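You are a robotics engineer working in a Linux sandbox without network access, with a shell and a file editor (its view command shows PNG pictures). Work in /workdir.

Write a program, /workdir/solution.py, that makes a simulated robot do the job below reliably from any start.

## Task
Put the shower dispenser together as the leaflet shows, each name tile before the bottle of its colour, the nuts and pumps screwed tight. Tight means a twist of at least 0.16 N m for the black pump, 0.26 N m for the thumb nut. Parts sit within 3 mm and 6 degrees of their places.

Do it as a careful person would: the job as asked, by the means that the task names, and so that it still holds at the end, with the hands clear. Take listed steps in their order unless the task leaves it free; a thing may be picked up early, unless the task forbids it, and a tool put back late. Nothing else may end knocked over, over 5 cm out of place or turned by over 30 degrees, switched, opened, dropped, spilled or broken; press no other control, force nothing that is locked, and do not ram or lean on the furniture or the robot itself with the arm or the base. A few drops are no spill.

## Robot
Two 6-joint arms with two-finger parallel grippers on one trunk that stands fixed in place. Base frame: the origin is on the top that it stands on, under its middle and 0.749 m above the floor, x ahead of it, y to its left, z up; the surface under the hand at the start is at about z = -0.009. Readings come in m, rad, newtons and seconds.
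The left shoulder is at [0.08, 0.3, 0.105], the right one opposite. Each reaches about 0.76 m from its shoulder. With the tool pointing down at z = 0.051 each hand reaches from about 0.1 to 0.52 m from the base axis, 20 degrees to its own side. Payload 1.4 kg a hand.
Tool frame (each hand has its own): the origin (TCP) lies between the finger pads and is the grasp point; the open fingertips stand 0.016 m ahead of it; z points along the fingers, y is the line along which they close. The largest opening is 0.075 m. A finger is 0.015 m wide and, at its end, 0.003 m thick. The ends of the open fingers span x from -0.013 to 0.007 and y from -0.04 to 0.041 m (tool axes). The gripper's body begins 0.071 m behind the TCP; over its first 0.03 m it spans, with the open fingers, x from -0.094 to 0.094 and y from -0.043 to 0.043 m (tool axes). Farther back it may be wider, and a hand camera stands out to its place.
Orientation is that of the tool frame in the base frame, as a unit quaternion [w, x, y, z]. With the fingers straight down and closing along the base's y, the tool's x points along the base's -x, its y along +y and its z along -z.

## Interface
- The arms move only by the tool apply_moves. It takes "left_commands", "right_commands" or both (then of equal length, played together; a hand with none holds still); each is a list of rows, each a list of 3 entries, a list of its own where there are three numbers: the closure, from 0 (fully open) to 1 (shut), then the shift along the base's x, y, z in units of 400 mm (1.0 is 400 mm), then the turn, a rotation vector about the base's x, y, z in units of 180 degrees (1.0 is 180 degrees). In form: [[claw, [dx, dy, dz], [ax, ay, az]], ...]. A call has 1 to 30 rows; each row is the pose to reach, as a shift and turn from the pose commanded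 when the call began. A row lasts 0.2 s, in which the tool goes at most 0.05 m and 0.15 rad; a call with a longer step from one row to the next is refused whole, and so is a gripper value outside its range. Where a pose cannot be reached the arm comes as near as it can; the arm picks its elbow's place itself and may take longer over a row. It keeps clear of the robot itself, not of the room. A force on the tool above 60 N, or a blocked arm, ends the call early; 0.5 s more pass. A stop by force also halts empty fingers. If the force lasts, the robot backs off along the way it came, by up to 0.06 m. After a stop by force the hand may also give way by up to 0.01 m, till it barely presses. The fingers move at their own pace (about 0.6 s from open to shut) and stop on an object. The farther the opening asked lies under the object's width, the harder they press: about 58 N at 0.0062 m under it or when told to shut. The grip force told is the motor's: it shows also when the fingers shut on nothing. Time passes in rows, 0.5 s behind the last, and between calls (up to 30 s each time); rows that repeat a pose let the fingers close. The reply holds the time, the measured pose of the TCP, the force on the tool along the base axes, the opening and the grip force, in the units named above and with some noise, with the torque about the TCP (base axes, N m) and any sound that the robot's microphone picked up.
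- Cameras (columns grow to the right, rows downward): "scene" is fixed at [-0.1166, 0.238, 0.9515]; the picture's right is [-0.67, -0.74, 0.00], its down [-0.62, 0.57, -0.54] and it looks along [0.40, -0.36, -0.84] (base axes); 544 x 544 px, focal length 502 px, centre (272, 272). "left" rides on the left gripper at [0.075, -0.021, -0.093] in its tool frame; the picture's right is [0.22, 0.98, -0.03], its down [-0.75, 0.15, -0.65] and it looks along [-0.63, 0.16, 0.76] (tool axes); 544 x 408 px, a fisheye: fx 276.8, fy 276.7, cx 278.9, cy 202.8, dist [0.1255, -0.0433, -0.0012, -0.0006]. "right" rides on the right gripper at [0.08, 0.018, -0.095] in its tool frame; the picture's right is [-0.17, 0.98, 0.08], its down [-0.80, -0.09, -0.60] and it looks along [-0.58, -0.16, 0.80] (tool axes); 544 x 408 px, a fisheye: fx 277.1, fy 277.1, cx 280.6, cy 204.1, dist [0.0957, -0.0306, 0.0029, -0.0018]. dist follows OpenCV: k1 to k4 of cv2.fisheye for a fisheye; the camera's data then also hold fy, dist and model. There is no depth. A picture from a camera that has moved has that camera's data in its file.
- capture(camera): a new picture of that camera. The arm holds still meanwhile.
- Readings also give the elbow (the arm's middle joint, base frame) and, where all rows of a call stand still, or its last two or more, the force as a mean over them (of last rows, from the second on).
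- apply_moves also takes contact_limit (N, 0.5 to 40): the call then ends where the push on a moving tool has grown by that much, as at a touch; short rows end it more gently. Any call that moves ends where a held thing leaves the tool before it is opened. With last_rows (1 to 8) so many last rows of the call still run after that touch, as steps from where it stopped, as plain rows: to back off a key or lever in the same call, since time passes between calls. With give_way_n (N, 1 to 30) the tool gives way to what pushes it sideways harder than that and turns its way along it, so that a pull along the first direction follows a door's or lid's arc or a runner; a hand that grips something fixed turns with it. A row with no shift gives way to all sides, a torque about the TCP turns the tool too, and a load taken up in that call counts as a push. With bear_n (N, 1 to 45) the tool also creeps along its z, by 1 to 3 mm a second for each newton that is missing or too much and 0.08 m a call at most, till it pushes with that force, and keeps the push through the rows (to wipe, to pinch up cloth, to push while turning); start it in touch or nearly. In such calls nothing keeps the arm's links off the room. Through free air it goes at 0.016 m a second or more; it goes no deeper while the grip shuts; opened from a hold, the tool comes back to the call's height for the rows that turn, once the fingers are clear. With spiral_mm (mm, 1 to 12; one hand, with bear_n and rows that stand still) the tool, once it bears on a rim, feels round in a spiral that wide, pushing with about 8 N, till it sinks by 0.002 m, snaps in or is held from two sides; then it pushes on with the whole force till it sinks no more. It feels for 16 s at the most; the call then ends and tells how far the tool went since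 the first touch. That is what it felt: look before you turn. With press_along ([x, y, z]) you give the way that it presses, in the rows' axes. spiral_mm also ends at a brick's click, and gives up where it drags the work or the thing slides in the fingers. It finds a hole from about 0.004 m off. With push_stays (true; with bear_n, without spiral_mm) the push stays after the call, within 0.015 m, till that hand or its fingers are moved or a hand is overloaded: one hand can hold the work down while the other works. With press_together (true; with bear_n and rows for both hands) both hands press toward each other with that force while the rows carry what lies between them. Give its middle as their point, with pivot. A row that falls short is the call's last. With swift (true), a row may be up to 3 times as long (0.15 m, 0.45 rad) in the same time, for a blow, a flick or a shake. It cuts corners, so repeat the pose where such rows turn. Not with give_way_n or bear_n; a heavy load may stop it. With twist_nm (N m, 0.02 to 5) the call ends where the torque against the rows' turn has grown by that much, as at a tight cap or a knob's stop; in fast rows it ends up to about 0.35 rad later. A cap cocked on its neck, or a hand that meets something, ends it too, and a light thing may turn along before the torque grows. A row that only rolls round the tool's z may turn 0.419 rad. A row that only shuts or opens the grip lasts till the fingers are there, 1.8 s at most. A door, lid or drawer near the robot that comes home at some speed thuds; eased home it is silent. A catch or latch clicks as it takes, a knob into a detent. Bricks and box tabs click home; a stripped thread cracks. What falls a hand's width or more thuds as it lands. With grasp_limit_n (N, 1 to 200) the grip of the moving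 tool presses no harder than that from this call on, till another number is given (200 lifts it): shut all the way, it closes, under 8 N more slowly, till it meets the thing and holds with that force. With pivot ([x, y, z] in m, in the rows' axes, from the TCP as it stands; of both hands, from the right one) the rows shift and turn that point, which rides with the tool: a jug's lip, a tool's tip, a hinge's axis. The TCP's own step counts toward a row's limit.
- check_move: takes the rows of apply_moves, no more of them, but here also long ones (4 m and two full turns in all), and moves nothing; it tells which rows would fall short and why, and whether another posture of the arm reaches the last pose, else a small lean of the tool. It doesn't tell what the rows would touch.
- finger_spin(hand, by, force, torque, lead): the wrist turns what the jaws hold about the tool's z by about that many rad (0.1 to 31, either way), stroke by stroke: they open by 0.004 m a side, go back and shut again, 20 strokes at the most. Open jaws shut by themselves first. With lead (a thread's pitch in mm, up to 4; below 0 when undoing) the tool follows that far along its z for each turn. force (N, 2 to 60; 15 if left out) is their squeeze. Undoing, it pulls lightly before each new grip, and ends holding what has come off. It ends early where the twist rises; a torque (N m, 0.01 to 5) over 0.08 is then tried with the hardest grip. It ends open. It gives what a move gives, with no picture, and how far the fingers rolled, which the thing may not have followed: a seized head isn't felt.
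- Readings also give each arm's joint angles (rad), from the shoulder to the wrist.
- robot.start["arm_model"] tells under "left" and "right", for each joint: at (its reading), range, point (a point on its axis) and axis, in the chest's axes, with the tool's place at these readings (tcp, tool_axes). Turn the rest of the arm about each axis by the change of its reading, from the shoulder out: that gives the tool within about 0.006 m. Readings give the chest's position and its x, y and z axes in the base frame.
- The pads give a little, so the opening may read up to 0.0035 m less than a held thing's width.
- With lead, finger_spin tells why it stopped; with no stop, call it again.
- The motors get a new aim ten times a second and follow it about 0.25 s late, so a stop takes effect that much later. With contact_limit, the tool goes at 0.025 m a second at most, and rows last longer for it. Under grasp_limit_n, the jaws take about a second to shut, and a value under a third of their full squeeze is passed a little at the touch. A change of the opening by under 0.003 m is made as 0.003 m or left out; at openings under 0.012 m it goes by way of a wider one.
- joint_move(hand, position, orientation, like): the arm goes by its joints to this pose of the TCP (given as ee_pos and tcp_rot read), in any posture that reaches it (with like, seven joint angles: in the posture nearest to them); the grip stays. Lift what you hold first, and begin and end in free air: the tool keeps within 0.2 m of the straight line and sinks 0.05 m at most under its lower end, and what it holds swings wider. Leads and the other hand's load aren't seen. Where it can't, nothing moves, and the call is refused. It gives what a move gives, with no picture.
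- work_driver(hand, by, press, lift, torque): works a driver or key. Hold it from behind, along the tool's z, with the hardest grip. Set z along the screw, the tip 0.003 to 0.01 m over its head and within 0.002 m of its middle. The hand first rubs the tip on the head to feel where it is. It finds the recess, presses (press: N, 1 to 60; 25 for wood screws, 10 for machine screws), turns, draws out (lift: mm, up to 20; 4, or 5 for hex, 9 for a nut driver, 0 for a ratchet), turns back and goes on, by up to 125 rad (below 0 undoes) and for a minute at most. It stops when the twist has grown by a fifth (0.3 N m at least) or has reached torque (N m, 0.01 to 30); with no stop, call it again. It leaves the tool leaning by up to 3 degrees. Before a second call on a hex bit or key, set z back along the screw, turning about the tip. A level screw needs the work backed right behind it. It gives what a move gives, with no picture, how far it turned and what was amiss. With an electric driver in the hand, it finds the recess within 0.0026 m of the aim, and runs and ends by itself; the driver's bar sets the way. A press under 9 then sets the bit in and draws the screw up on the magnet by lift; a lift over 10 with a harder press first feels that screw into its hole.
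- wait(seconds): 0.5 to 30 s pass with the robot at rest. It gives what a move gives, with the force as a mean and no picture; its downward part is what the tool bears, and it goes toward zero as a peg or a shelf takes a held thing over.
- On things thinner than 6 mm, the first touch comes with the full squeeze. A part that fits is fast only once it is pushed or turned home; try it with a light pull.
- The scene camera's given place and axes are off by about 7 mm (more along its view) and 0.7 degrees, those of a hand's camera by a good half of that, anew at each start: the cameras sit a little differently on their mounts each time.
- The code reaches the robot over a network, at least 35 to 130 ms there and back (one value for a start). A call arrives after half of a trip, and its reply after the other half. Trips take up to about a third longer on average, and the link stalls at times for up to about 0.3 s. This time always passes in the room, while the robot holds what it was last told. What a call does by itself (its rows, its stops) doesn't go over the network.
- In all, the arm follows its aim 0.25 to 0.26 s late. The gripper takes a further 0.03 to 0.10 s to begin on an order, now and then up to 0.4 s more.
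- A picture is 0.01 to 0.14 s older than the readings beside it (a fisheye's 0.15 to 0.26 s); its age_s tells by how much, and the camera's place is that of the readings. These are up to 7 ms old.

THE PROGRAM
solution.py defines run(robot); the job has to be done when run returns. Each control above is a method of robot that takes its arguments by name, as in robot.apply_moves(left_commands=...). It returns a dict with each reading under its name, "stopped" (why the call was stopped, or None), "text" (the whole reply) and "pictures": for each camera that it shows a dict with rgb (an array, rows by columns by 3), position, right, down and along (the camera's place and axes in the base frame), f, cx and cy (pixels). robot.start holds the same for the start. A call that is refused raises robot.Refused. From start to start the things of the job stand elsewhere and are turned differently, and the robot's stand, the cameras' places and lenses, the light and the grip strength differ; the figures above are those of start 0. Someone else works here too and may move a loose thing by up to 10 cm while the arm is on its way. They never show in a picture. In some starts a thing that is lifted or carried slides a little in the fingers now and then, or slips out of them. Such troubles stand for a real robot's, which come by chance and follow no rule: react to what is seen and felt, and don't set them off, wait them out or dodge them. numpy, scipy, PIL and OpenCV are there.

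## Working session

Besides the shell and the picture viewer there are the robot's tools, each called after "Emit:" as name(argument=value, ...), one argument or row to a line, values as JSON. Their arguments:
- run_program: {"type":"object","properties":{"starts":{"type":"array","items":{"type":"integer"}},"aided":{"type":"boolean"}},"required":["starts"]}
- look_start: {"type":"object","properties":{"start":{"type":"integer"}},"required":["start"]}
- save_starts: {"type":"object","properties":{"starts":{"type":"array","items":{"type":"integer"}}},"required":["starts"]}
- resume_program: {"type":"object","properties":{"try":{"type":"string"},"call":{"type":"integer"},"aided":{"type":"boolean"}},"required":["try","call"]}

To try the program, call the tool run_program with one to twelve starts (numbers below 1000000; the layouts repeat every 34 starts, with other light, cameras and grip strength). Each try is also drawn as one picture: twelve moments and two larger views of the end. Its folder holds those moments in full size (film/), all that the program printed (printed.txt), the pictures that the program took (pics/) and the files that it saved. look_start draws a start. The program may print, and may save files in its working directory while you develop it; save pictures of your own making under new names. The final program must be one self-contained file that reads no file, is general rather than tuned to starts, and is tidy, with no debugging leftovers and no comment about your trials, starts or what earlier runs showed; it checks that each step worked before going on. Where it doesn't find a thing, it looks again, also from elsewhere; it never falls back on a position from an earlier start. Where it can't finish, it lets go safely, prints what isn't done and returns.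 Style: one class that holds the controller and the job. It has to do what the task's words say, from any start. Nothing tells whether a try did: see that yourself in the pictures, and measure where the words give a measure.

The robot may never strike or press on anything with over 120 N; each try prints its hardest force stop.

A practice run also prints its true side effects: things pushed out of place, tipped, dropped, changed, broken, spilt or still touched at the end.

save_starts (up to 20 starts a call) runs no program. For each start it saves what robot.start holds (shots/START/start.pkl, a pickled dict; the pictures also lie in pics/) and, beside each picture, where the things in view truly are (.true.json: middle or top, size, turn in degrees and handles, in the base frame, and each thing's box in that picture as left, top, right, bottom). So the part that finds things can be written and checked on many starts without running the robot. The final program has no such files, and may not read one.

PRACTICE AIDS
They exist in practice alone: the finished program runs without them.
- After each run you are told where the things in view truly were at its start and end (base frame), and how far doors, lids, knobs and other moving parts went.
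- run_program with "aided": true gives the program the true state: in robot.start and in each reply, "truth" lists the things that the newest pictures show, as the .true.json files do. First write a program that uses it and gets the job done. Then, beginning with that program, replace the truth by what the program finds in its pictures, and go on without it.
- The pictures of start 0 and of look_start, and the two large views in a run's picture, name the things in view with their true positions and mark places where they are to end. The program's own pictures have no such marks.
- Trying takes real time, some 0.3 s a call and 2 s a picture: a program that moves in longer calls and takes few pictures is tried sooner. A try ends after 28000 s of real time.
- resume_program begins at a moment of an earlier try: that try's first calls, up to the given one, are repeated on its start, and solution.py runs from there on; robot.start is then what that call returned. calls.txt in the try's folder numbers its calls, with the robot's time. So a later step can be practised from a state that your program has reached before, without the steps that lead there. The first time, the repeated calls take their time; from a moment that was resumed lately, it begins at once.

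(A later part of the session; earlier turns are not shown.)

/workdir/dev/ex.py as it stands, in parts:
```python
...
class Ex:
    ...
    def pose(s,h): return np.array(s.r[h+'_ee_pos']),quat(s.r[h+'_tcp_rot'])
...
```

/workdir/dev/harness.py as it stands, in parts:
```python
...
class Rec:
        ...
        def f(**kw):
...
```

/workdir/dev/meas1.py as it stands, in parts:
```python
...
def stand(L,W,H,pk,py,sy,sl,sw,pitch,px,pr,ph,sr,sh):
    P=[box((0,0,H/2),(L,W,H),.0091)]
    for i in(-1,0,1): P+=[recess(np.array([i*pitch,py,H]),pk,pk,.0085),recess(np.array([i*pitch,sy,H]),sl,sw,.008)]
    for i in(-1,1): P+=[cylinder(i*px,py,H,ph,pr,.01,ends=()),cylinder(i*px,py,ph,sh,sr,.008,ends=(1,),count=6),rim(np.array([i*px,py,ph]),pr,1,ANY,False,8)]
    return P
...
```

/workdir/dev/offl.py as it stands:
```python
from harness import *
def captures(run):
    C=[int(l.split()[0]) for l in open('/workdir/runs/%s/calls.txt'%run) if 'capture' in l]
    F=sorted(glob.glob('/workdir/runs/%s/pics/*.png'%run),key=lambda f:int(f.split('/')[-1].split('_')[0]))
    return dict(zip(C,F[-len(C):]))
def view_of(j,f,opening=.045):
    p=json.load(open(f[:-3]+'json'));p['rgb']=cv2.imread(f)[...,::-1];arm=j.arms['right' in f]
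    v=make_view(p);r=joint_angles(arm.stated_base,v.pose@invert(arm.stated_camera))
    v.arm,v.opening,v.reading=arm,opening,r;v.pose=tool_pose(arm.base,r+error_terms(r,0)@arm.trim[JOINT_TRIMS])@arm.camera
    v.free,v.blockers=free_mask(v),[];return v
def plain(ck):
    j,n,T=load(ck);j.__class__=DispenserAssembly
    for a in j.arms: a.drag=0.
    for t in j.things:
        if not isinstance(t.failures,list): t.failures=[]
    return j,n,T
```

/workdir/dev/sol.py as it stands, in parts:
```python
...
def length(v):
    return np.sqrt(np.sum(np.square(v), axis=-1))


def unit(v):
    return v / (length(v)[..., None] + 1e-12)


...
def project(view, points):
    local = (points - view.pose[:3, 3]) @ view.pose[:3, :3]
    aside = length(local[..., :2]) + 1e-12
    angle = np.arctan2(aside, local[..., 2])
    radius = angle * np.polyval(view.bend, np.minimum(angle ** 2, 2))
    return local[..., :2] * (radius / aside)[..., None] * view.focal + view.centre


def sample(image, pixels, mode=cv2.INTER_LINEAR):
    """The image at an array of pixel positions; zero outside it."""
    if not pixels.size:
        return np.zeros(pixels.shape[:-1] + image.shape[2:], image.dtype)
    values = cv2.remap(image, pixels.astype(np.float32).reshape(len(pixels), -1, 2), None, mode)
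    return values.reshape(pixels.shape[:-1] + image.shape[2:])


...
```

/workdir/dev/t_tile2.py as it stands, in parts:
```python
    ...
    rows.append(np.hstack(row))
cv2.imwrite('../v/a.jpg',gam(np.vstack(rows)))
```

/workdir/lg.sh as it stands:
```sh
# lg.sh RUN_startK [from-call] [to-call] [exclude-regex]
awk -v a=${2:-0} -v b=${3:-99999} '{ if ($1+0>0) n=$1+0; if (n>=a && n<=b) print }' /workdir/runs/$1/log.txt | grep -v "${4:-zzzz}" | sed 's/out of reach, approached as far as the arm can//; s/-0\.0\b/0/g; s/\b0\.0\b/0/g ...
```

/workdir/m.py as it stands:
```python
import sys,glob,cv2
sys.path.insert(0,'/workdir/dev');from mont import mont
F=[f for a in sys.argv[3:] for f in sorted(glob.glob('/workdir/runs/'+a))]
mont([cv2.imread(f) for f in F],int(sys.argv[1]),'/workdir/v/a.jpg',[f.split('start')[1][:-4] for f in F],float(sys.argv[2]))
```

```bash
cd /workdir && ./lg.sh 035_start16 1439 1591 'stand1'
```

```text
1439 t2715 stand2 0.59 n405 [-0.3 0.1 -0.1 | 0 0.5 -0.2] z 0
1439 t2715 SEATED cream tile (-0 0) foot 15 yaw 0 tilt 0 want foot 15
1439 t2715 TAKE tile left cost 2.6 lean -35 w43 [0.146 0.59  0.006] 
1443 t2732 refit1 tile 0.50 [1.0 1.9 -0.2 | 0 0 5.4] true off 3 tilt 0/0
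1444 t2733 settle 1 [-2.1 0.2 1.3 | -0.2 -0.1 -5.0] -> [0.8 1.4 1.8 | -1.4 -0.6 -2.0]
1446 t2737 settle 1 [0.3 -2.9 -2.1 | -0.6 0 -0.2] -> [0.2 -0.8 -0.2 | 0.2 0.2 -0.2]
1447 t2738 width 42.8 of 43.2
1451 t2753 held 0.73 [-0.6 0.4 0.2 | -0.4 -0.4 1.1]
1451 t2753 OVER kin 21.5 [0.2 -0.4 21.6 | -0.4 1.2 -0.9] orange tile (0 -1) foot 37 yaw -6 tilt 1
1453 t2756 settle 2 [-3.1 1.2 3.4 | 2.1 2.7 -0.9] -> [-0.3 -0.7 1.1 | 1.1 1.8 0.1]
1454 t2756 held 0.72 [0 0.1 0.1 | -0.1 0.2 0.5]
1454 t2756 OVER kin 19.2 [3.0 1.3 19.0 | 0 0.4 -0.3] orange tile (2 0) foot 34 yaw -5 tilt 1
1463 t2769 settle 9 [0.7 -1.7 4.4 | 0.9 1.1 -0.2] -> [0.2 0 0.6 | 0.8 0.9 -0.2]
1466 t2773 held 0.72 [-0.4 0.1 0.1 | 0 -0.6 0.1]
1466 t2773 OVER kin 10.2 [-1.4 1.8 10.7 | -0.2 1.4 -0.3] orange tile (-2 0) foot 26 yaw -5 tilt 1
1468 t2777 settle 1 [1.4 1.1 1.1 | 1.1 0.2 -0.3] -> [0.1 0.2 0.1 | 0.3 0.1 0.3]
1471 t2781 held 0.72 [0.1 -0.1 0.1 | 0.3 0.3 -0.2]
1471 t2781 OVER kin 10.0 [0.3 1.3 10.3 | -0.3 0.1 0.4] orange tile (-1 -0) foot 25 yaw -4 tilt 1
1473 t2784 settle 1 [2.8 0.6 0.9 | -0.2 0 0.4] -> [-0.4 0.2 -0.7 | -0.4 -0.4 -0.1]
1476 t2788 held 0.67 [-0.2 0 0.1 | 0.1 -0.3 0.2]
1476 t2788 OVER kin 10.8 [2.0 1.0 10.4 | 1.3 -1.0 -0.3] orange tile (1 -1) foot 25 yaw -4 tilt 2
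1486 t2803 settle 9 [1.3 -1.5 0.7 | -0.8 -1.9 -0.3] -> [-0.7 0.3 -1.3 | -0.7 -1.7 -0.1]
1489 t2807 held 0.64 [0.2 0 -0.2 | 0.1 0.2 0]
1489 t2807 OVER kin 9.9 [-0.1 1.0 10.3 | 1.4 -1.3 -0.1] orange tile (-1 -1) foot 25 yaw -4 tilt 3
1495 t2816 settle 5 [2.7 -1.4 1.8 | -1.3 -2.3 0] -> [0.1 -0.2 -0.2 | 0.1 -0.2 -0.5]
1498 t2820 held 0.71 [0.1 -0.1 -0.1 | 0.2 0 -0.1]
1498 t2820 OVER kin 10.7 [0.4 1.0 10.6 | 0.5 -0.3 -0.6] orange tile (-1 -0) foot 25 yaw -5 tilt 1
1508 t2835 settle 9 [2.9 1.2 2.0 | -0.5 -1.3 -0.5] -> [0.1 0.9 -0.4 | -0.6 -0.7 0]
1511 t2839 held 0.66 [-0.1 0.1 0 | -0.1 -0.2 0.4]
1511 t2839 OVER kin 10.3 [3.5 0.9 10.5 | 1.2 -0.8 -0.5] orange tile (3 0) foot 25 yaw -4 tilt 2
1518 t2850 settle 6 [1.2 -4.4 1.7 | -0.7 -1.9 -0.5] -> [-0.4 0.2 -1.0 | -0.1 -0.8 -0.2]
1521 t2853 held 0.70 [0 -0.1 0 | 0.1 -0.1 -0.1]
1521 t2853 OVER kin 10.4 [-0.7 1.5 10.7 | 0.9 -0.7 -0.3] orange tile (-2 0) foot 25 yaw -4 tilt 2
1525 t2860 settle 3 [4.0 -0.3 1.8 | -0.6 -1.7 -0.4] -> [-0.2 -0.2 -0.5 | -0.5 -0.7 -0.2]
1528 t2864 held 0.71 [0 -0.1 0 | 0.3 0.1 -0.3]
1528 t2864 OVER kin 10.4 [1.5 1.2 10.2 | 1.1 -1.5 0.1] orange tile (0 -0) foot 25 yaw -4 tilt 2
1529 t2866 PECK tile mouth 11.3 8 False
1529 t2866 RETRY tile
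1534 t2875 held 0.69 [1.2 0.1 -1.4 | 1.0 0.7 1.4]
1534 t2875 OVER kin 24.3 [4.4 2.2 24.4 | 2.0 -3.0 -1.6] orange tile (3 2) foot 38 yaw -4 tilt 4
1535 t2877 settle 1 [0.6 -2.0 6.3 | -1.2 -0.8 -1.6] -> [0.8 0.3 0.8 | -1.0 0.5 -0.1]
1537 t2877 held 0.71 [-0.1 0 0.3 | 0.7 0.2 0.5]
1537 t2877 OVER kin 18.9 [2.2 3.3 18.6 | 0.8 -2.6 -1.1] orange tile (1 4) foot 32 yaw -2 tilt 3
1546 t2890 settle 9 [2.4 -0.3 4.0 | -1.7 -0.5 -1.1] -> [-0.3 0.4 -0.5 | -2.0 -0.1 0.1]
1550 t2894 held 0.60 [0.2 -0.4 -0.2 | 0.3 0 -0.2]
1550 t2894 OVER kin 0.3 [0.8 0.1 0.9 | -0.9 -1.7 0.2] orange tile (-0 1) foot 15 yaw -1 tilt 2
1550 t2894 PECK tile mouth 11.3 1 True
1559 t2916 stand2 0.51 n421 [0.9 0.2 0.6 | -0.3 0.3 -0.3] z 0.4
1559 t2916 SEATED orange tile (-0 1) foot 15 yaw -1 tilt 0 want foot 15
1559 t2916 TAKE tile left cost 2.8 lean 25 w43 [0.168 0.451 0.004] 
1563 t2925 refit1 tile 0.50 [-0.1 0.6 0.2 | 0 0 -0.4] true off 2 tilt 0/0
1564 t2927 settle 1 [2.6 -0.7 -0.1 | 0 -0.4 0.7] -> [-0.2 0.1 -0.3 | -0.7 0.3 0.5]
1566 t2930 settle 1 [0.2 -1.5 0.7 | -0.3 0.1 0.3] -> [0.8 0 -0.4 | -0.3 -0.3 0.3]
1567 t2932 width 42.4 of 43.2
1571 t2945 held 0.65 [-1.1 0 0.5 | 0 -0.1 0]
1571 t2945 OVER kin 22.8 [-3.9 -2.8 22.1 | -0.3 -0.1 0.2] teal tile (-4 -2) foot 40 yaw 0 tilt 1
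1573 t2948 settle 2 [-4.7 4.8 4.0 | 1.1 1.1 0.3] -> [1.2 -0.5 0.6 | 0.6 0.3 0.2]
1574 t2948 held 0.62 [-0.7 0 0.8 | -0.1 -0.1 0.1]
1574 t2948 OVER kin 18.7 [3.5 -0.5 17.1 | 0 -0.9 -0.2] teal tile (3 1) foot 36 yaw -1 tilt 1
1580 t2957 settle 6 [0.1 -2.6 2.4 | -0.2 0.2 -0.2] -> [0.3 -0.5 0.8 | 0.7 0.1 -0.2]
1583 t2961 held 0.58 [-0.2 0 1.0 | 0 0.7 -0.1]
1583 t2961 OVER kin 6.7 [2.8 4.7 6.2 | 1.5 0.8 0.2] teal tile (3 5) foot 26 yaw 0 tilt 1
1583 t2961 PECK tile mouth 11.3 1 True
1590 t2971 stand2 0.68 n251 [-0.2 2.1 0.1 | 0 -0.1 0.3] z 0.8
1590 t2971 SEATED teal tile (3 5) foot 26 yaw 0 tilt 0 want foot 15
1591 t2977 END cpu 167 {}
```

```bash
cd /workdir && ls runs/035_start16/o_15[6-9]*; python m.py 3 0.65 '035_start16/o_15[6-9]*'
```

```text
runs/035_start16/o_1563_refit0.jpg
runs/035_start16/o_1571_held.jpg
runs/035_start16/o_1574_held.jpg
runs/035_start16/o_1583_held.jpg
```

View /workdir/v/a.jpg

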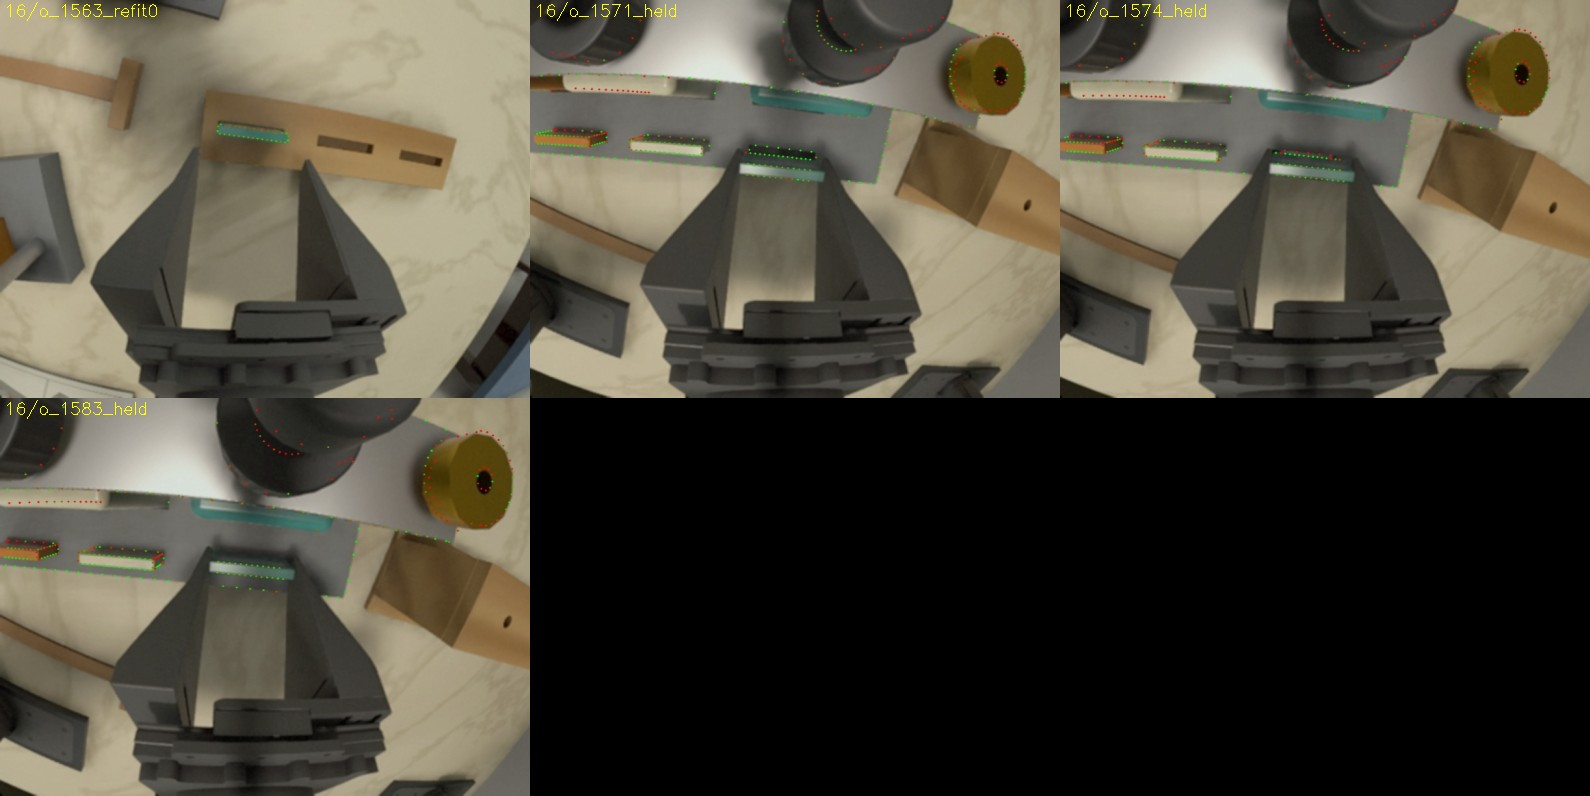

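```bash
cd /workdir && ./lg.sh 035_start16 400 580 'stand1\|settle' | cut -c1-120; ./lg.sh 035_start16 900 1205 'stand1\|settle\|held' | cut -c1-120
```

```text
402 t816 width 24.0 of 24.4
405 t824 stroke nut 0.74  thumb nut (0 -0) foot 118 yaw 88 tilt 0
412 t843 refit3 pump 0.58 [-0.7 -0.1 -0.6 | 1.2 -1.2 0] true off 3 tilt 101/100
412 t843 refit3 pump 0.57 [-0.1 -0.1 -0.4 | 0.2 -0.8 0.2] true off 3 tilt 101/100
419 t860 refit3 pump 0.62 [0.6 -0.6 -0.1 | -1.5 -0.8 0.4] true off 1 tilt 101/101
419 t860 refit3 pump 0.64 [0.1 0 -0.4 | 1.4 -0.1 -0.2] true off 1 tilt 101/101
425 t872 refit3 pump 0.61 [-0.1 0.6 -0.1 | -0.1 0.9 -0.1] true off 2 tilt 101/101
425 t872 refit3 pump 0.63 [0 0.1 -0.4 | 0.3 0.6 0.2] true off 2 tilt 101/101
425 t872 TAKE pump left cost 3.3 lean 60 w29 [ 0.244 -0.052  0.017] 
429 t890 refit1 pump 0.65 [0 -1.6 0.3 | 0 0 -0.4] true off 0 tilt 101/101
434 t897 width 28.0 of 29.1
441 t912 held 0.65 [-0.7 0.6 -0.4 | 0.6 -0.9 -0.6]
441 t912 OVER kin 102.7 [1.0 -1.8 102.5 | -0.3 -0.8 0.8] black pump (-6 -2) foot 146 yaw -101 tilt 1
445 t916 held 0.65 [0.1 0.1 0 | 0.4 0 -0.3]
445 t916 OVER kin 97.9 [-3.6 0.2 98.4 | -0.1 -2.4 2.8] black pump (-11 -0) foot 141 yaw -99 tilt 2
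449 t920 held 0.62 [1.0 -0.1 -1.3 | -0.1 0.2 -0.1]
449 t920 OVER kin 77.5 [2.9 1.5 78.5 | -0.6 0.6 2.9] black pump (-5 1) foot 120 yaw -99 tilt 1
449 t920 PECK pump mouth 89.3 1 True
459 t941 held 0.63 [0.1 0 -0.1 | -0.1 0.2 0.1]
459 t941 OVER kin 18.2 [-0.2 0.5 18.0 | 0.4 -0.1 0] black pump (-8 1) foot 60 yaw -102 tilt 0
465 t948 held 0.59 [0 0 -0.1 | -0.1 -0.1 0]
465 t948 OVER kin 9.0 [-0.1 2.9 9.8 | 2.0 -0.6 1.7] black pump (-8 4) foot 52 yaw -100 tilt 2
472 t958 held 0.56 [0 0.1 -0.2 | -0.2 0 0]
472 t958 OVER kin 10.6 [-0.9 2.2 10.1 | 2.0 -0.2 0.7] black pump (-9 3) foot 52 yaw -101 tilt 2
480 t968 held 0.54 [-0.2 0.3 -0.4 | -0.4 -0.6 -0.3]
480 t968 OVER kin 9.7 [0.7 0.2 9.5 | 1.6 -1.1 -0.5] black pump (-7 2) foot 51 yaw -102 tilt 2
488 t979 held 0.54 [0 0.2 -0.2 | -0.2 -0.5 -0.2]
488 t979 OVER kin 10.0 [2.1 2.0 10.3 | 2.7 -0.8 -0.6] black pump (-6 4) foot 51 yaw -102 tilt 3
496 t989 held 0.55 [0.2 -0.1 0.3 | 0 0.4 0]
496 t989 OVER kin 9.8 [-1.0 2.2 10.4 | 3.1 -0.2 -0.8] black pump (-9 4) foot 51 yaw -102 tilt 3
510 t1008 held 0.51 [0.1 0 0 | -0.1 0.1 0]
510 t1008 OVER kin 9.7 [1.8 0.8 9.7 | 2.6 -0.3 -2.6] black pump (-6 3) foot 51 yaw -104 tilt 3
524 t1027 held 0.50 [0 0 -0.5 | -0.2 -1.1 0.1]
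524 t1027 OVER kin 11.0 [1.1 3.1 10.7 | 2.4 -1.0 -2.5] black pump (-7 6) foot 52 yaw -104 tilt 2
538 t1046 held 0.56 [0.1 0.1 0.1 | -0.2 0.2 -0.1]
538 t1046 OVER kin 9.3 [0.5 -0.1 10.1 | 2.8 -1.8 -3.2] black pump (-7 3) foot 51 yaw -104 tilt 3
539 t1048 PECK pump mouth 9.4 8 False
539 t1048 RETRY pump
544 t1055 held 0.66 [-0.3 -0.1 0.9 | 0.1 0.4 0.2]
544 t1055 OVER kin 102.8 [-0.1 0.4 101.4 | 3.4 -2.1 -3.1] black pump (-9 3) foot 143 yaw -104 tilt 3
548 t1059 held 0.58 [-0.5 -0.6 -0.4 | 0.7 -1.0 0.8]
548 t1059 OVER kin 95.1 [-4.5 -2.9 95.1 | 0.1 -1.3 -2.9] black pump (-12 0) foot 137 yaw -104 tilt 1
553 t1064 held 0.56 [0 0.1 0.1 | 0.1 0 -0.2]
553 t1064 OVER kin 79.0 [0.4 -0.1 79.2 | 0.1 0.9 -2.1] black pump (-8 2) foot 121 yaw -104 tilt 1
553 t1064 PECK pump mouth 89.3 1 True
563 t1086 held 0.51 [0.4 0.1 0 | -0.1 0.8 -0.1]
563 t1086 OVER kin 16.3 [-0.8 1.2 15.8 | 0.7 -0.2 0.2] black pump (-8 2) foot 58 yaw -101 tilt 0
570 t1095 held 0.52 [0.2 0.1 -0.3 | -0.2 0.1 0]
570 t1095 OVER kin 9.3 [-0.1 2.7 10.1 | 2.0 -0.8 0.8] black pump (-8 4) foot 52 yaw -101 tilt 2
577 t1104 held 0.54 [-0.4 -0.1 -0.5 | -0.1 -1.2 0.1]
577 t1104 OVER kin 1.6 [0.8 0.4 1.3 | -0.8 -0.3 -0.4] black pump (-7 2) foot 44 yaw -102 tilt 0
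577 t1104 PECK pump mouth 9.4 2 True
900 t1809 OVER kin 79.7 [1.1 0.4 79.4 | -1.0 0 0.2] black pump (-6 1) foot 122 yaw -100 tilt 0
900 t1809 PECK pump mouth 89.3 1 True
912 t1836 OVER kin 17.4 [1.1 3.4 17.2 | 1.9 0.4 0] black pump (-5 3) foot 60 yaw -100 tilt 1
918 t1843 OVER kin 9.7 [-1.6 -1.0 9.3 | 2.8 1.2 0.8] black pump (-10 -1) foot 52 yaw -99 tilt 2
932 t1862 OVER kin 9.2 [-1.6 1.3 9.7 | 4.1 2.1 0.6] black pump (-10 1) foot 51 yaw -99 tilt 3
946 t1881 OVER kin 9.0 [1.7 -0.5 8.8 | 4.1 1.6 0.5] black pump (-7 -1) foot 51 yaw -99 tilt 3
960 t1900 OVER kin 8.9 [1.6 0.7 8.7 | 5.1 1.6 0.6] black pump (-6 0) foot 50 yaw -99 tilt 3
974 t1919 OVER kin 9.9 [-1.0 0.2 9.7 | 5.2 2.9 2.3] black pump (-10 -1) foot 51 yaw -98 tilt 4
988 t1937 OVER kin 8.7 [-0.2 -0.1 9.2 | 6.2 2.8 2.1] black pump (-8 -2) foot 50 yaw -98 tilt 4
1002 t1956 OVER kin 10.0 [-0.6 0.2 8.4 | 5.1 3.0 4.6] black pump (-10 0) foot 51 yaw -95 tilt 4
1016 t1975 OVER kin 8.0 [-1.7 -3.0 8.7 | 4.7 2.8 6.2] black pump (-10 -3) foot 51 yaw -94 tilt 3
1017 t1977 PECK pump mouth 9.4 8 False
1017 t1977 RETRY pump
1022 t1984 OVER kin 101.9 [-3.1 -4.2 102.2 | 2.1 3.1 6.4] black pump (-10 -3) foot 143 yaw -94 tilt 3
1026 t1988 OVER kin 97.0 [3.7 -2.6 97.0 | 0.7 2.2 4.4] black pump (-4 -2) foot 139 yaw -96 tilt 2
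1031 t1994 OVER kin 79.9 [2.9 -2.0 79.4 | 0.8 2.1 4.7] black pump (-5 -0) foot 122 yaw -96 tilt 2
1031 t1994 PECK pump mouth 89.3 1 True
1043 t2021 OVER kin 17.8 [1.0 2.3 17.4 | 1.7 0.5 0.3] black pump (-6 3) foot 61 yaw -101 tilt 1
1056 t2038 OVER kin 8.0 [-1.1 -1.9 8.3 | 0.2 1.2 1.1] black pump (-9 -1) foot 52 yaw -100 tilt 2
1070 t2056 OVER kin 7.7 [-1.6 -0.5 8.5 | 1.7 1.1 1.6] black pump (-10 1) foot 52 yaw -100 tilt 2
1083 t2074 OVER kin 9.4 [1.0 -1.9 8.2 | 1.6 0.7 1.8] black pump (-8 -1) foot 51 yaw -100 tilt 1
1097 t2092 OVER kin 9.3 [2.1 3.2 9.6 | 2.6 2.2 2.1] black pump (-6 4) foot 53 yaw -99 tilt 2
1111 t2111 OVER kin 9.0 [-2.4 -0.2 8.7 | 3.9 2.0 3.2] black pump (-10 1) foot 51 yaw -99 tilt 3
1125 t2130 OVER kin 7.3 [1.9 0.4 8.3 | 3.9 2.6 1.8] black pump (-6 1) foot 51 yaw -100 tilt 3
1139 t2149 OVER kin 9.1 [-1.6 0.7 8.9 | 4.1 2.4 3.0] black pump (-10 2) foot 51 yaw -99 tilt 3
1154 t2170 OVER kin 9.0 [-2.0 -1.3 9.0 | 4.0 2.5 3.7] black pump (-11 -1) foot 51 yaw -98 tilt 3
1155 t2172 PECK pump mouth 9.4 8 False
1155 t2172 RETRY pump
1160 t2180 OVER kin 100.9 [-1.5 -2.5 100.9 | 1.5 2.4 3.9] black pump (-10 -1) foot 144 yaw -98 tilt 3
1163 t2182 OVER kin 98.1 [2.6 -2.3 98.3 | 1.1 1.5 3.1] black pump (-5 -0) foot 141 yaw -99 tilt 2
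1168 t2188 OVER kin 80.2 [1.8 -1.8 79.7 | 1.2 1.5 3.0] black pump (-6 0) foot 123 yaw -99 tilt 2
1168 t2188 PECK pump mouth 89.3 1 True
1181 t2218 OVER kin 18.7 [1.7 1.7 19.6 | 0.1 0.2 0.3] black pump (-5 4) foot 62 yaw -102 tilt 0
1191 t2231 OVER kin 8.6 [-3.3 -0.5 9.5 | -0.5 0.3 2.4] black pump (-10 0) foot 52 yaw -101 tilt 1
1203 t2247 OVER kin 1.4 [-0.7 1.4 1.0 | 0.8 0.1 1.8] black pump (-8 3) foot 44 yaw -102 tilt 1
1203 t2247 PECK pump mouth 9.4 2 True
```

```bash
cd /workdir && ./lg.sh 035_start16 459 540 'stand1\|held' | cut -c1-120; ./lg.sh 035_start16 905 1017 'stand1\|held' | cut -c1-120; cat dev/t_pulse.py; cd dev; python t_pulse.py 035_start16 459 480;  python t_pulse.py 035_start16 912 946
```

```text
459 t941 OVER kin 18.2 [-0.2 0.5 18.0 | 0.4 -0.1 0] black pump (-8 1) foot 60 yaw -102 tilt 0
461 t944 settle 2 [0.6 0.1 4.8 | 0.9 0.1 0] -> [0.1 0.1 0.1 | -0.1 -0.1 1.1]
465 t948 OVER kin 9.0 [-0.1 2.9 9.8 | 2.0 -0.6 1.7] black pump (-8 4) foot 52 yaw -100 tilt 2
468 t954 settle 2 [2.7 -0.1 0.6 | 0 -2.2 1.8] -> [-0.3 0.4 0 | 0 0.2 0.3]
472 t958 OVER kin 10.6 [-0.9 2.2 10.1 | 2.0 -0.2 0.7] black pump (-9 3) foot 52 yaw -101 tilt 2
476 t964 settle 3 [3.0 2.0 0.3 | 0.4 -2.0 0.8] -> [0.2 0.1 -0.7 | -0.1 -0.1 -0.8]
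480 t968 OVER kin 9.7 [0.7 0.2 9.5 | 1.6 -1.1 -0.5] black pump (-7 2) foot 51 yaw -102 tilt 2
484 t975 settle 3 [-0.8 0.8 -0.7 | -0.5 -1.7 -0.2] -> [0.2 0.1 -0.9 | -0.1 -1.2 -0.8]
488 t979 OVER kin 10.0 [2.1 2.0 10.3 | 2.7 -0.8 -0.6] black pump (-6 4) foot 51 yaw -102 tilt 3
492 t985 settle 3 [3.3 -3.0 -0.1 | 0.1 -2.7 -0.6] -> [-0.2 -0.2 -0.8 | 0.6 -0.6 -1.5]
496 t989 OVER kin 9.8 [-1.0 2.2 10.4 | 3.1 -0.2 -0.8] black pump (-9 4) foot 51 yaw -102 tilt 3
506 t1004 settle 9 [2.5 3.3 -0.7 | 1.0 -2.9 -0.7] -> [0.2 0.6 -0.3 | 0.3 -0.4 -3.1]
510 t1008 OVER kin 9.7 [1.8 0.8 9.7 | 2.6 -0.3 -2.6] black pump (-6 3) foot 51 yaw -104 tilt 3
520 t1023 settle 9 [-0.6 -2.5 0.2 | 0.6 -2.6 -2.5] -> [0.4 -1.9 -0.2 | -0.2 -1.3 -3.1]
524 t1027 OVER kin 11.0 [1.1 3.1 10.7 | 2.4 -1.0 -2.5] black pump (-7 6) foot 52 yaw -104 tilt 2
534 t1042 settle 9 [5.9 0.1 0.2 | -0.3 -2.6 -2.3] -> [0 -0.1 0.2 | -0.8 -0.9 -3.7]
538 t1046 OVER kin 9.3 [0.5 -0.1 10.1 | 2.8 -1.8 -3.2] black pump (-7 3) foot 51 yaw -104 tilt 3
539 t1048 PECK pump mouth 9.4 8 False
539 t1048 RETRY pump
912 t1836 OVER kin 17.4 [1.1 3.4 17.2 | 1.9 0.4 0] black pump (-5 3) foot 60 yaw -100 tilt 1
914 t1839 settle 2 [3.6 0.1 4.0 | 0.6 -1.6 0] -> [-0.3 -0.4 -1.1 | -0.1 -0.7 0.1]
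918 t1843 OVER kin 9.7 [-1.6 -1.0 9.3 | 2.8 1.2 0.8] black pump (-10 -1) foot 52 yaw -99 tilt 2
928 t1858 settle 9 [-1.8 0.6 -3.9 | 1.6 -2.2 0.8] -> [0 0 -0.8 | 2.2 -2.6 0.1]
932 t1862 OVER kin 9.2 [-1.6 1.3 9.7 | 4.1 2.1 0.6] black pump (-10 1) foot 51 yaw -99 tilt 3
942 t1877 settle 9 [2.1 2.4 -2.6 | 2.9 -3.3 0.6] -> [-0.5 -0.8 0.7 | 1.7 -3.0 0.8]
946 t1881 OVER kin 9.0 [1.7 -0.5 8.8 | 4.1 1.6 0.5] black pump (-7 -1) foot 51 yaw -99 tilt 3
956 t1896 settle 9 [-1.5 -1.0 -3.2 | 2.5 -3.3 0.5] -> [-0.5 -0.3 0.3 | 2.5 -4.3 0.7]
960 t1900 OVER kin 8.9 [1.6 0.7 8.7 | 5.1 1.6 0.6] black pump (-6 0) foot 50 yaw -99 tilt 3
970 t1915 settle 9 [2.0 -2.8 -3.3 | 2.7 -4.4 0.6] -> [0.1 0.2 -2.7 | 3.3 -4.1 1.4]
974 t1919 OVER kin 9.9 [-1.0 0.2 9.7 | 5.2 2.9 2.3] black pump (-10 -1) foot 51 yaw -98 tilt 4
984 t1933 settle 9 [0.5 3.1 -2.6 | 3.9 -4.1 2.3] -> [0 -0.1 -0.7 | 2.7 -4.1 2.4]
988 t1937 OVER kin 8.7 [-0.2 -0.1 9.2 | 6.2 2.8 2.1] black pump (-8 -2) foot 50 yaw -98 tilt 4
998 t1952 settle 9 [-3.2 -0.3 -1.4 | 4.3 -5.2 2.1] -> [-0.6 0.3 -2.5 | 3.3 -3.9 4.9]
1002 t1956 OVER kin 10.0 [-0.6 0.2 8.4 | 5.1 3.0 4.6] black pump (-10 0) foot 51 yaw -95 tilt 4
1012 t1971 settle 9 [3.0 0.2 -4.8 | 4.0 -3.9 4.7] -> [-0.4 -0.4 0.2 | 3.4 -3.5 5.9]
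1016 t1975 OVER kin 8.0 [-1.7 -3.0 8.7 | 4.7 2.8 6.2] black pump (-10 -3) foot 51 yaw -94 tilt 3
1017 t1977 PECK pump mouth 9.4 8 False
1017 t1977 RETRY pump
from harness import *
def pulses(run):
    f=open('/workdir/runs/%s/pulses.pkl'%run,'rb');P=[]
    while 1:
        try: P.append(pickle.load(f))
        except EOFError: return P
if __name__=='__main__':
    np.set_printoptions(precision=2,suppress=True,linewidth=200)
    for who,arm,kind,q0,push,aim,q1,sag,n in pulses(sys.argv[1]):
        if int(sys.argv[2])<=n<=int(sys.argv[3]): print(n,who[:3],'q',np.round(q0/DEG).astype(int),'want',(aim-q0)/DEG,'got',(q1-q0)/DEG,'push',(push-q0)/DEG)
    print(sag/DEG)
460 set q [-57 -17 143  36 -58 111] want [ 0.    0.86  0.    0.    0.61 -2.19] got [-0.11  1.61 -0.   -0.01  0.63 -3.21] push [ 0.    1.77  0.    0.    2.05 -3.69]
461 set q [-58 -15 143  36 -58 108] want [ 0.   -0.57  0.    0.   -0.28  0.99] got [-0.11 -0.29  0.    0.   -0.69  0.52] push [ 0.   -1.62  0.    0.   -1.81  2.05]
462 dip q [-58 -16 143  36 -58 108] want [0.  2.2 0.  0.  0.  0. ] got [ 0.29  1.55 -0.   -0.01 -0.63  0.11] push [0.   2.61 0.   0.   0.   0.  ]
463 gli q [-57 -14 143  36 -59 108] want [-0.05  1.16  1.44 -2.53 -0.01 -0.09] got [-0.15  0.52  0.92 -2.69 -1.26 -0.23] push [-0.18  1.57  2.02 -3.68 -0.07 -0.38]
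466 dip q [-57 -13 144  33 -60 108] want [ 0.  -1.1  0.   0.   0.   0. ] got [ 0.   -0.98 -0.11  0.01 -0.12  0.  ] push [ 0.   -2.08  0.    0.    0.    0.  ]
467 set q [-57 -14 144  33 -60 108] want [ 0.   -1.73  0.    1.57  2.01  1.48] got [ 0.15 -2.24  0.    1.32  2.06  1.83] push [ 0.   -2.95  0.    3.06  3.45  2.83]
468 set q [-57 -17 144  35 -58 110] want [0.   0.21 0.   0.23 0.32 0.  ] got [ 0.    0.11 -0.    0.46  0.34  0.  ] push [0.   0.69 0.   1.81 1.67 0.  ]
469 dip q [-57 -17 144  35 -58 110] want [0.   2.29 0.   0.   0.   0.  ] got [ 0.    1.49  0.11 -0.01 -0.74  0.  ] push [0.   2.74 0.   0.   0.   0.  ]
470 gli q [-57 -15 144  35 -59 110] want [-0.05  1.17  1.46 -2.55 -0.01 -0.09] got [-0.15  0.52  0.74 -2.46 -1.49 -0.11] push [-0.18  1.62  2.04 -3.71 -0.07 -0.38]
473 dip q [-57 -15 145  33 -60 110] want [ 0.  -1.1  0.   0.   0.   0. ] got [ 0.   -1.09 -0.05  0.12 -0.    0.  ] push [ 0.  -1.8  0.   0.   0.   0. ]
474 set q [-57 -16 145  33 -60 110] want [-0.3  -1.83  0.    1.23  2.14  1.36] got [-0.54 -1.73  0.    1.38  1.89  1.09] push [-1.11 -2.73  0.    2.74  3.53  2.5 ]
475 set q [-58 -17 145  34 -58 111] want [ 0.19  0.    0.   -0.17  0.    0.19] got [ 0.29  0.12  0.   -0.51 -0.    0.8 ] push [ 0.63  0.    0.   -1.54  0.    1.42]
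476 set q [-58 -17 145  34 -58 112] want [ 0.   -0.3   0.    0.38  0.33 -0.41] got [ 0.06 -0.12  0.    0.29  0.34 -0.52] push [ 0.   -1.19  0.    1.76  1.81 -1.42]
477 dip q [-58 -17 145  34 -58 111] want [0.   2.15 0.   0.   0.   0.  ] got [-0.08  1.44 -0.   -0.06 -0.63 -0.06] push [0.  2.6 0.  0.  0.  0. ]
478 gli q [-58 -16 145  34 -59 111] want [-0.05  1.18  1.47 -2.57 -0.01 -0.09] got [-0.27  0.46  0.97 -2.69 -1.37 -0.11] push [-0.16  1.62  2.06 -3.56 -0.08 -0.37]
[-0.    0.02  0.02  0.    0.06  0.  ]
913 set q [ 76  36  90 -23  41   8] want [0.24 0.   0.   1.28 0.   1.28] got [ 0.29 -0.   -0.    1.49 -0.01  1.38] push [0.94 0.   0.   2.9  0.   2.07]
914 set q [ 76  36  90 -22  41  10] want [ 0.    0.    0.   -0.32  0.   -0.56] got [ 0.  -0.  -0.  -0.  -0.  -0.4] push [ 0.    0.    0.   -2.13  0.   -1.62]
915 dip q [ 76  36  90 -22  41   9] want [0.   0.67 0.   0.   0.   0.  ] got [ 0.    0.23 -0.   -0.   -0.    0.  ] push [0.   2.13 0.   0.   0.   0.  ]
916 gli q [ 76  36  90 -22  41   9] want [ 0.    0.77  0.93 -1.7   0.    0.  ] got [ 0.    0.17  1.09 -2.86  0.01  0.  ] push [ 0.02  2.24  1.82 -3.48  0.02  0.  ]
919 dip q [ 76  36  91 -25  41   9] want [ 0.   -0.41  0.    0.    0.    0.  ] got [0. 0. 0. 0. 0. 0.] push [ 0.   -2.28  0.    0.    0.    0.  ]
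920 set q [ 76  36  91 -25  41   9] want [ 0.    0.    0.   -0.79  0.63 -0.48] got [ 0.    0.    0.   -1.43  0.76 -0.8 ] push [ 0.    0.    0.   -2.93  1.76 -1.62]
921 set q [ 76  36  91 -26  42   8] want [0.   0.   0.   0.65 0.   0.74] got [ 0.   -0.   -0.    1.2  -0.01  1.09] push [0.   0.   0.   2.15 0.   1.47]
922 set q [ 76  36  91 -25  42   9] want [ 0.    0.    0.   -0.54  0.   -0.43] got [ 0.    0.    0.   -0.92  0.01 -0.4 ] push [ 0.    0.    0.   -2.29  0.   -1.37]
923 set q [ 76  36  91 -26  42   9] want [0.   0.   0.   0.37 0.   0.  ] got [ 0.   -0.   -0.    0.34 -0.    0.  ] push [0.  0.  0.  1.5 0.  0. ]
924 set q [ 76  36  91 -26  42   9] want [ 0.    0.    0.    0.    0.   -0.04] got [0. 0. 0. 0. 0. 0.] push [ 0.    0.    0.    0.    0.   -0.92]
925 set q [ 76  36  91 -26  42   9] want [ 0.    0.    0.    0.    0.   -0.04] got [0. 0. 0. 0. 0. 0.] push [ 0.    0.    0.    0.    0.   -1.03]
926 set q [ 76  36  91 -26  42   9] want [ 0.    0.    0.    0.    0.   -0.04] got [ 0.   -0.   -0.   -0.   -0.   -0.29] push [ 0.    0.    0.    0.    0.   -1.13]
927 set q [ 76  36  91 -26  42   9] want [0.   0.   0.   0.   0.   0.27] got [0.   0.   0.   0.   0.   0.29] push [0.  0.  0.  0.  0.  0.8]
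928 set q [ 76  36  91 -26  42   9] want [ 0.    0.    0.    0.    0.   -0.04] got [0. 0. 0. 0. 0. 0.] push [ 0.    0.    0.    0.    0.   -0.99]
929 dip q [ 76  36  91 -26  42   9] want [0.   0.69 0.   0.   0.   0.  ] got [-0.15  0.23 -0.   -0.   -0.    0.  ] push [0.   2.04 0.   0.   0.   0.  ]
930 gli q [ 76  36  91 -26  42   9] want [ 0.    0.81  0.87 -1.68  0.    0.  ] got [ 0.    0.29  0.51 -1.72  0.01  0.  ] push [ 0.02  2.17  1.76 -3.07  0.02  0.  ]
933 dip q [ 76  37  91 -27  42   9] want [ 0.  -0.4  0.   0.   0.   0. ] got [ 0.   -0.11  0.    0.    0.    0.  ] push [ 0.   -2.26  0.    0.    0.    0.  ]
934 set q [ 76  37  91 -27  42   9] want [ 0.   -1.06  0.    2.47 -0.52  0.48] got [ 0.15 -1.21  0.    2.52 -0.35  0.74] push [ 0.   -3.44  0.    3.91 -1.65  1.28]
935 set q [ 76  35  91 -25  41  10] want [ 0.    0.41  0.   -0.77  0.45 -0.57] got [ 0.    0.12 -0.   -0.74  0.41 -0.8 ] push [ 0.    2.03  0.   -2.47  1.51 -1.69]
936 set q [ 76  35  91 -25  42   9] want [0.   0.   0.   0.29 0.   0.46] got [ 0.   -0.   -0.    0.8  -0.01  0.69] push [0.   0.   0.   1.64 0.   1.1 ]
937 set q [ 76  35  91 -25  42  10] want [ 0.    0.    0.   -0.55  0.   -0.25] got [ 0.    0.    0.   -0.8  -0.05 -0.29] push [ 0.    0.    0.   -2.25  0.   -1.17]
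938 set q [ 76  35  91 -25  42   9] want [ 0.    0.    0.    0.28  0.   -0.13] got [ 0.   -0.   -0.    0.23  0.06 -0.11] push [ 0.    0.    0.    1.33  0.   -1.  ]
939 set q [ 76  35  91 -25  42   9] want [0.  0.  0.  0.  0.  0.1] got [ 0.    0.    0.    0.   -0.06  0.11] push [0.  0.  0.  0.  0.  0.6]
940 set q [ 76  35  91 -25  42   9] want [ 0.    0.    0.    0.    0.   -0.18] got [ 0.   -0.   -0.   -0.    0.06  0.  ] push [ 0.    0.    0.    0.    0.   -1.07]
941 set q [ 76  35  91 -25  42   9] want [ 0.    0.    0.    0.    0.   -0.02] got [ 0.    0.   -0.11  0.   -0.06  0.  ] push [ 0.    0.    0.    0.    0.   -1.07]
942 set q [ 76  35  91 -25  42   9] want [ 0.    0.    0.    0.29  0.   -0.12] got [ 0.   -0.   -0.    0.51 -0.   -0.23] push [ 0.    0.    0.    1.37  0.   -1.29]
943 dip q [ 76  35  91 -25  42   9] want [0.   0.88 0.   0.   0.   0.  ] got [ 0.    0.4   0.11 -0.    0.05  0.  ] push [0.   2.25 0.   0.   0.   0.  ]
944 gli q [ 76  36  91 -25  42   9] want [ 0.    0.81  0.88 -1.69  0.    0.  ] got [ 0.    0.11  0.8  -2.    0.01  0.  ] push [ 0.02  2.18  1.77 -3.09  0.02  0.  ]
[-0.    0.02  0.02  0.    0.06  0.  ]
```

```bash
cd /workdir/dev && cat > t_collar.py <<'E'
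from offl import *
run=sys.argv[1];C=captures(run);rows=[]
for n in map(int,sys.argv[2:]):
    ck=max(f for f in glob.glob('/workdir/runs/%s/ck_*sight*'%run) if int(f.split('ck_')[1][:4])<n)
    j,n0,T=plain(ck[len('/workdir/runs/'):]);seat=j.extra;arm=[a for a in j.arms if a.part][0];col=[]
    for c in range(n0+1,n+1):
        v=view_of(j,C[c]);v.pose=v.arm.tool@v.arm.camera
        P=(j.stand.pose@seat)[:3,3]+[0,0,.003];w=unit(P-v.pose[:3,3]);r=unit(np.cross(w,Z));u=np.cross(r,w)
        x,y=np.meshgrid(np.linspace(-.03,.03,300),np.linspace(.03,-.03,300))
        im=gam(np.ascontiguousarray(sample(v.rgb,project(v,P+x[...,None]*r+y[...,None]*u),cv2.INTER_CUBIC)[...,::-1]))
        d=j.stand.pose[:3,:3].T@w
        cv2.putText(im,'%d az%.0f el%.0f d%.0f'%(c,np.arctan2(d[1],d[0])/DEG,-np.arcsin(d[2])/DEG,1e3*length(P-v.pose[:3,3])),(2,12),0,.45,(0,255,255));col.append(im)
    while len(col)<2: col.append(0*col[0])
    rows.append(np.vstack(col))
cv2.imwrite('../v/a.jpg',np.hstack(rows))
E
python t_collar.py 035_start16 459 465 480 538 577
```

```text
(no output)
```

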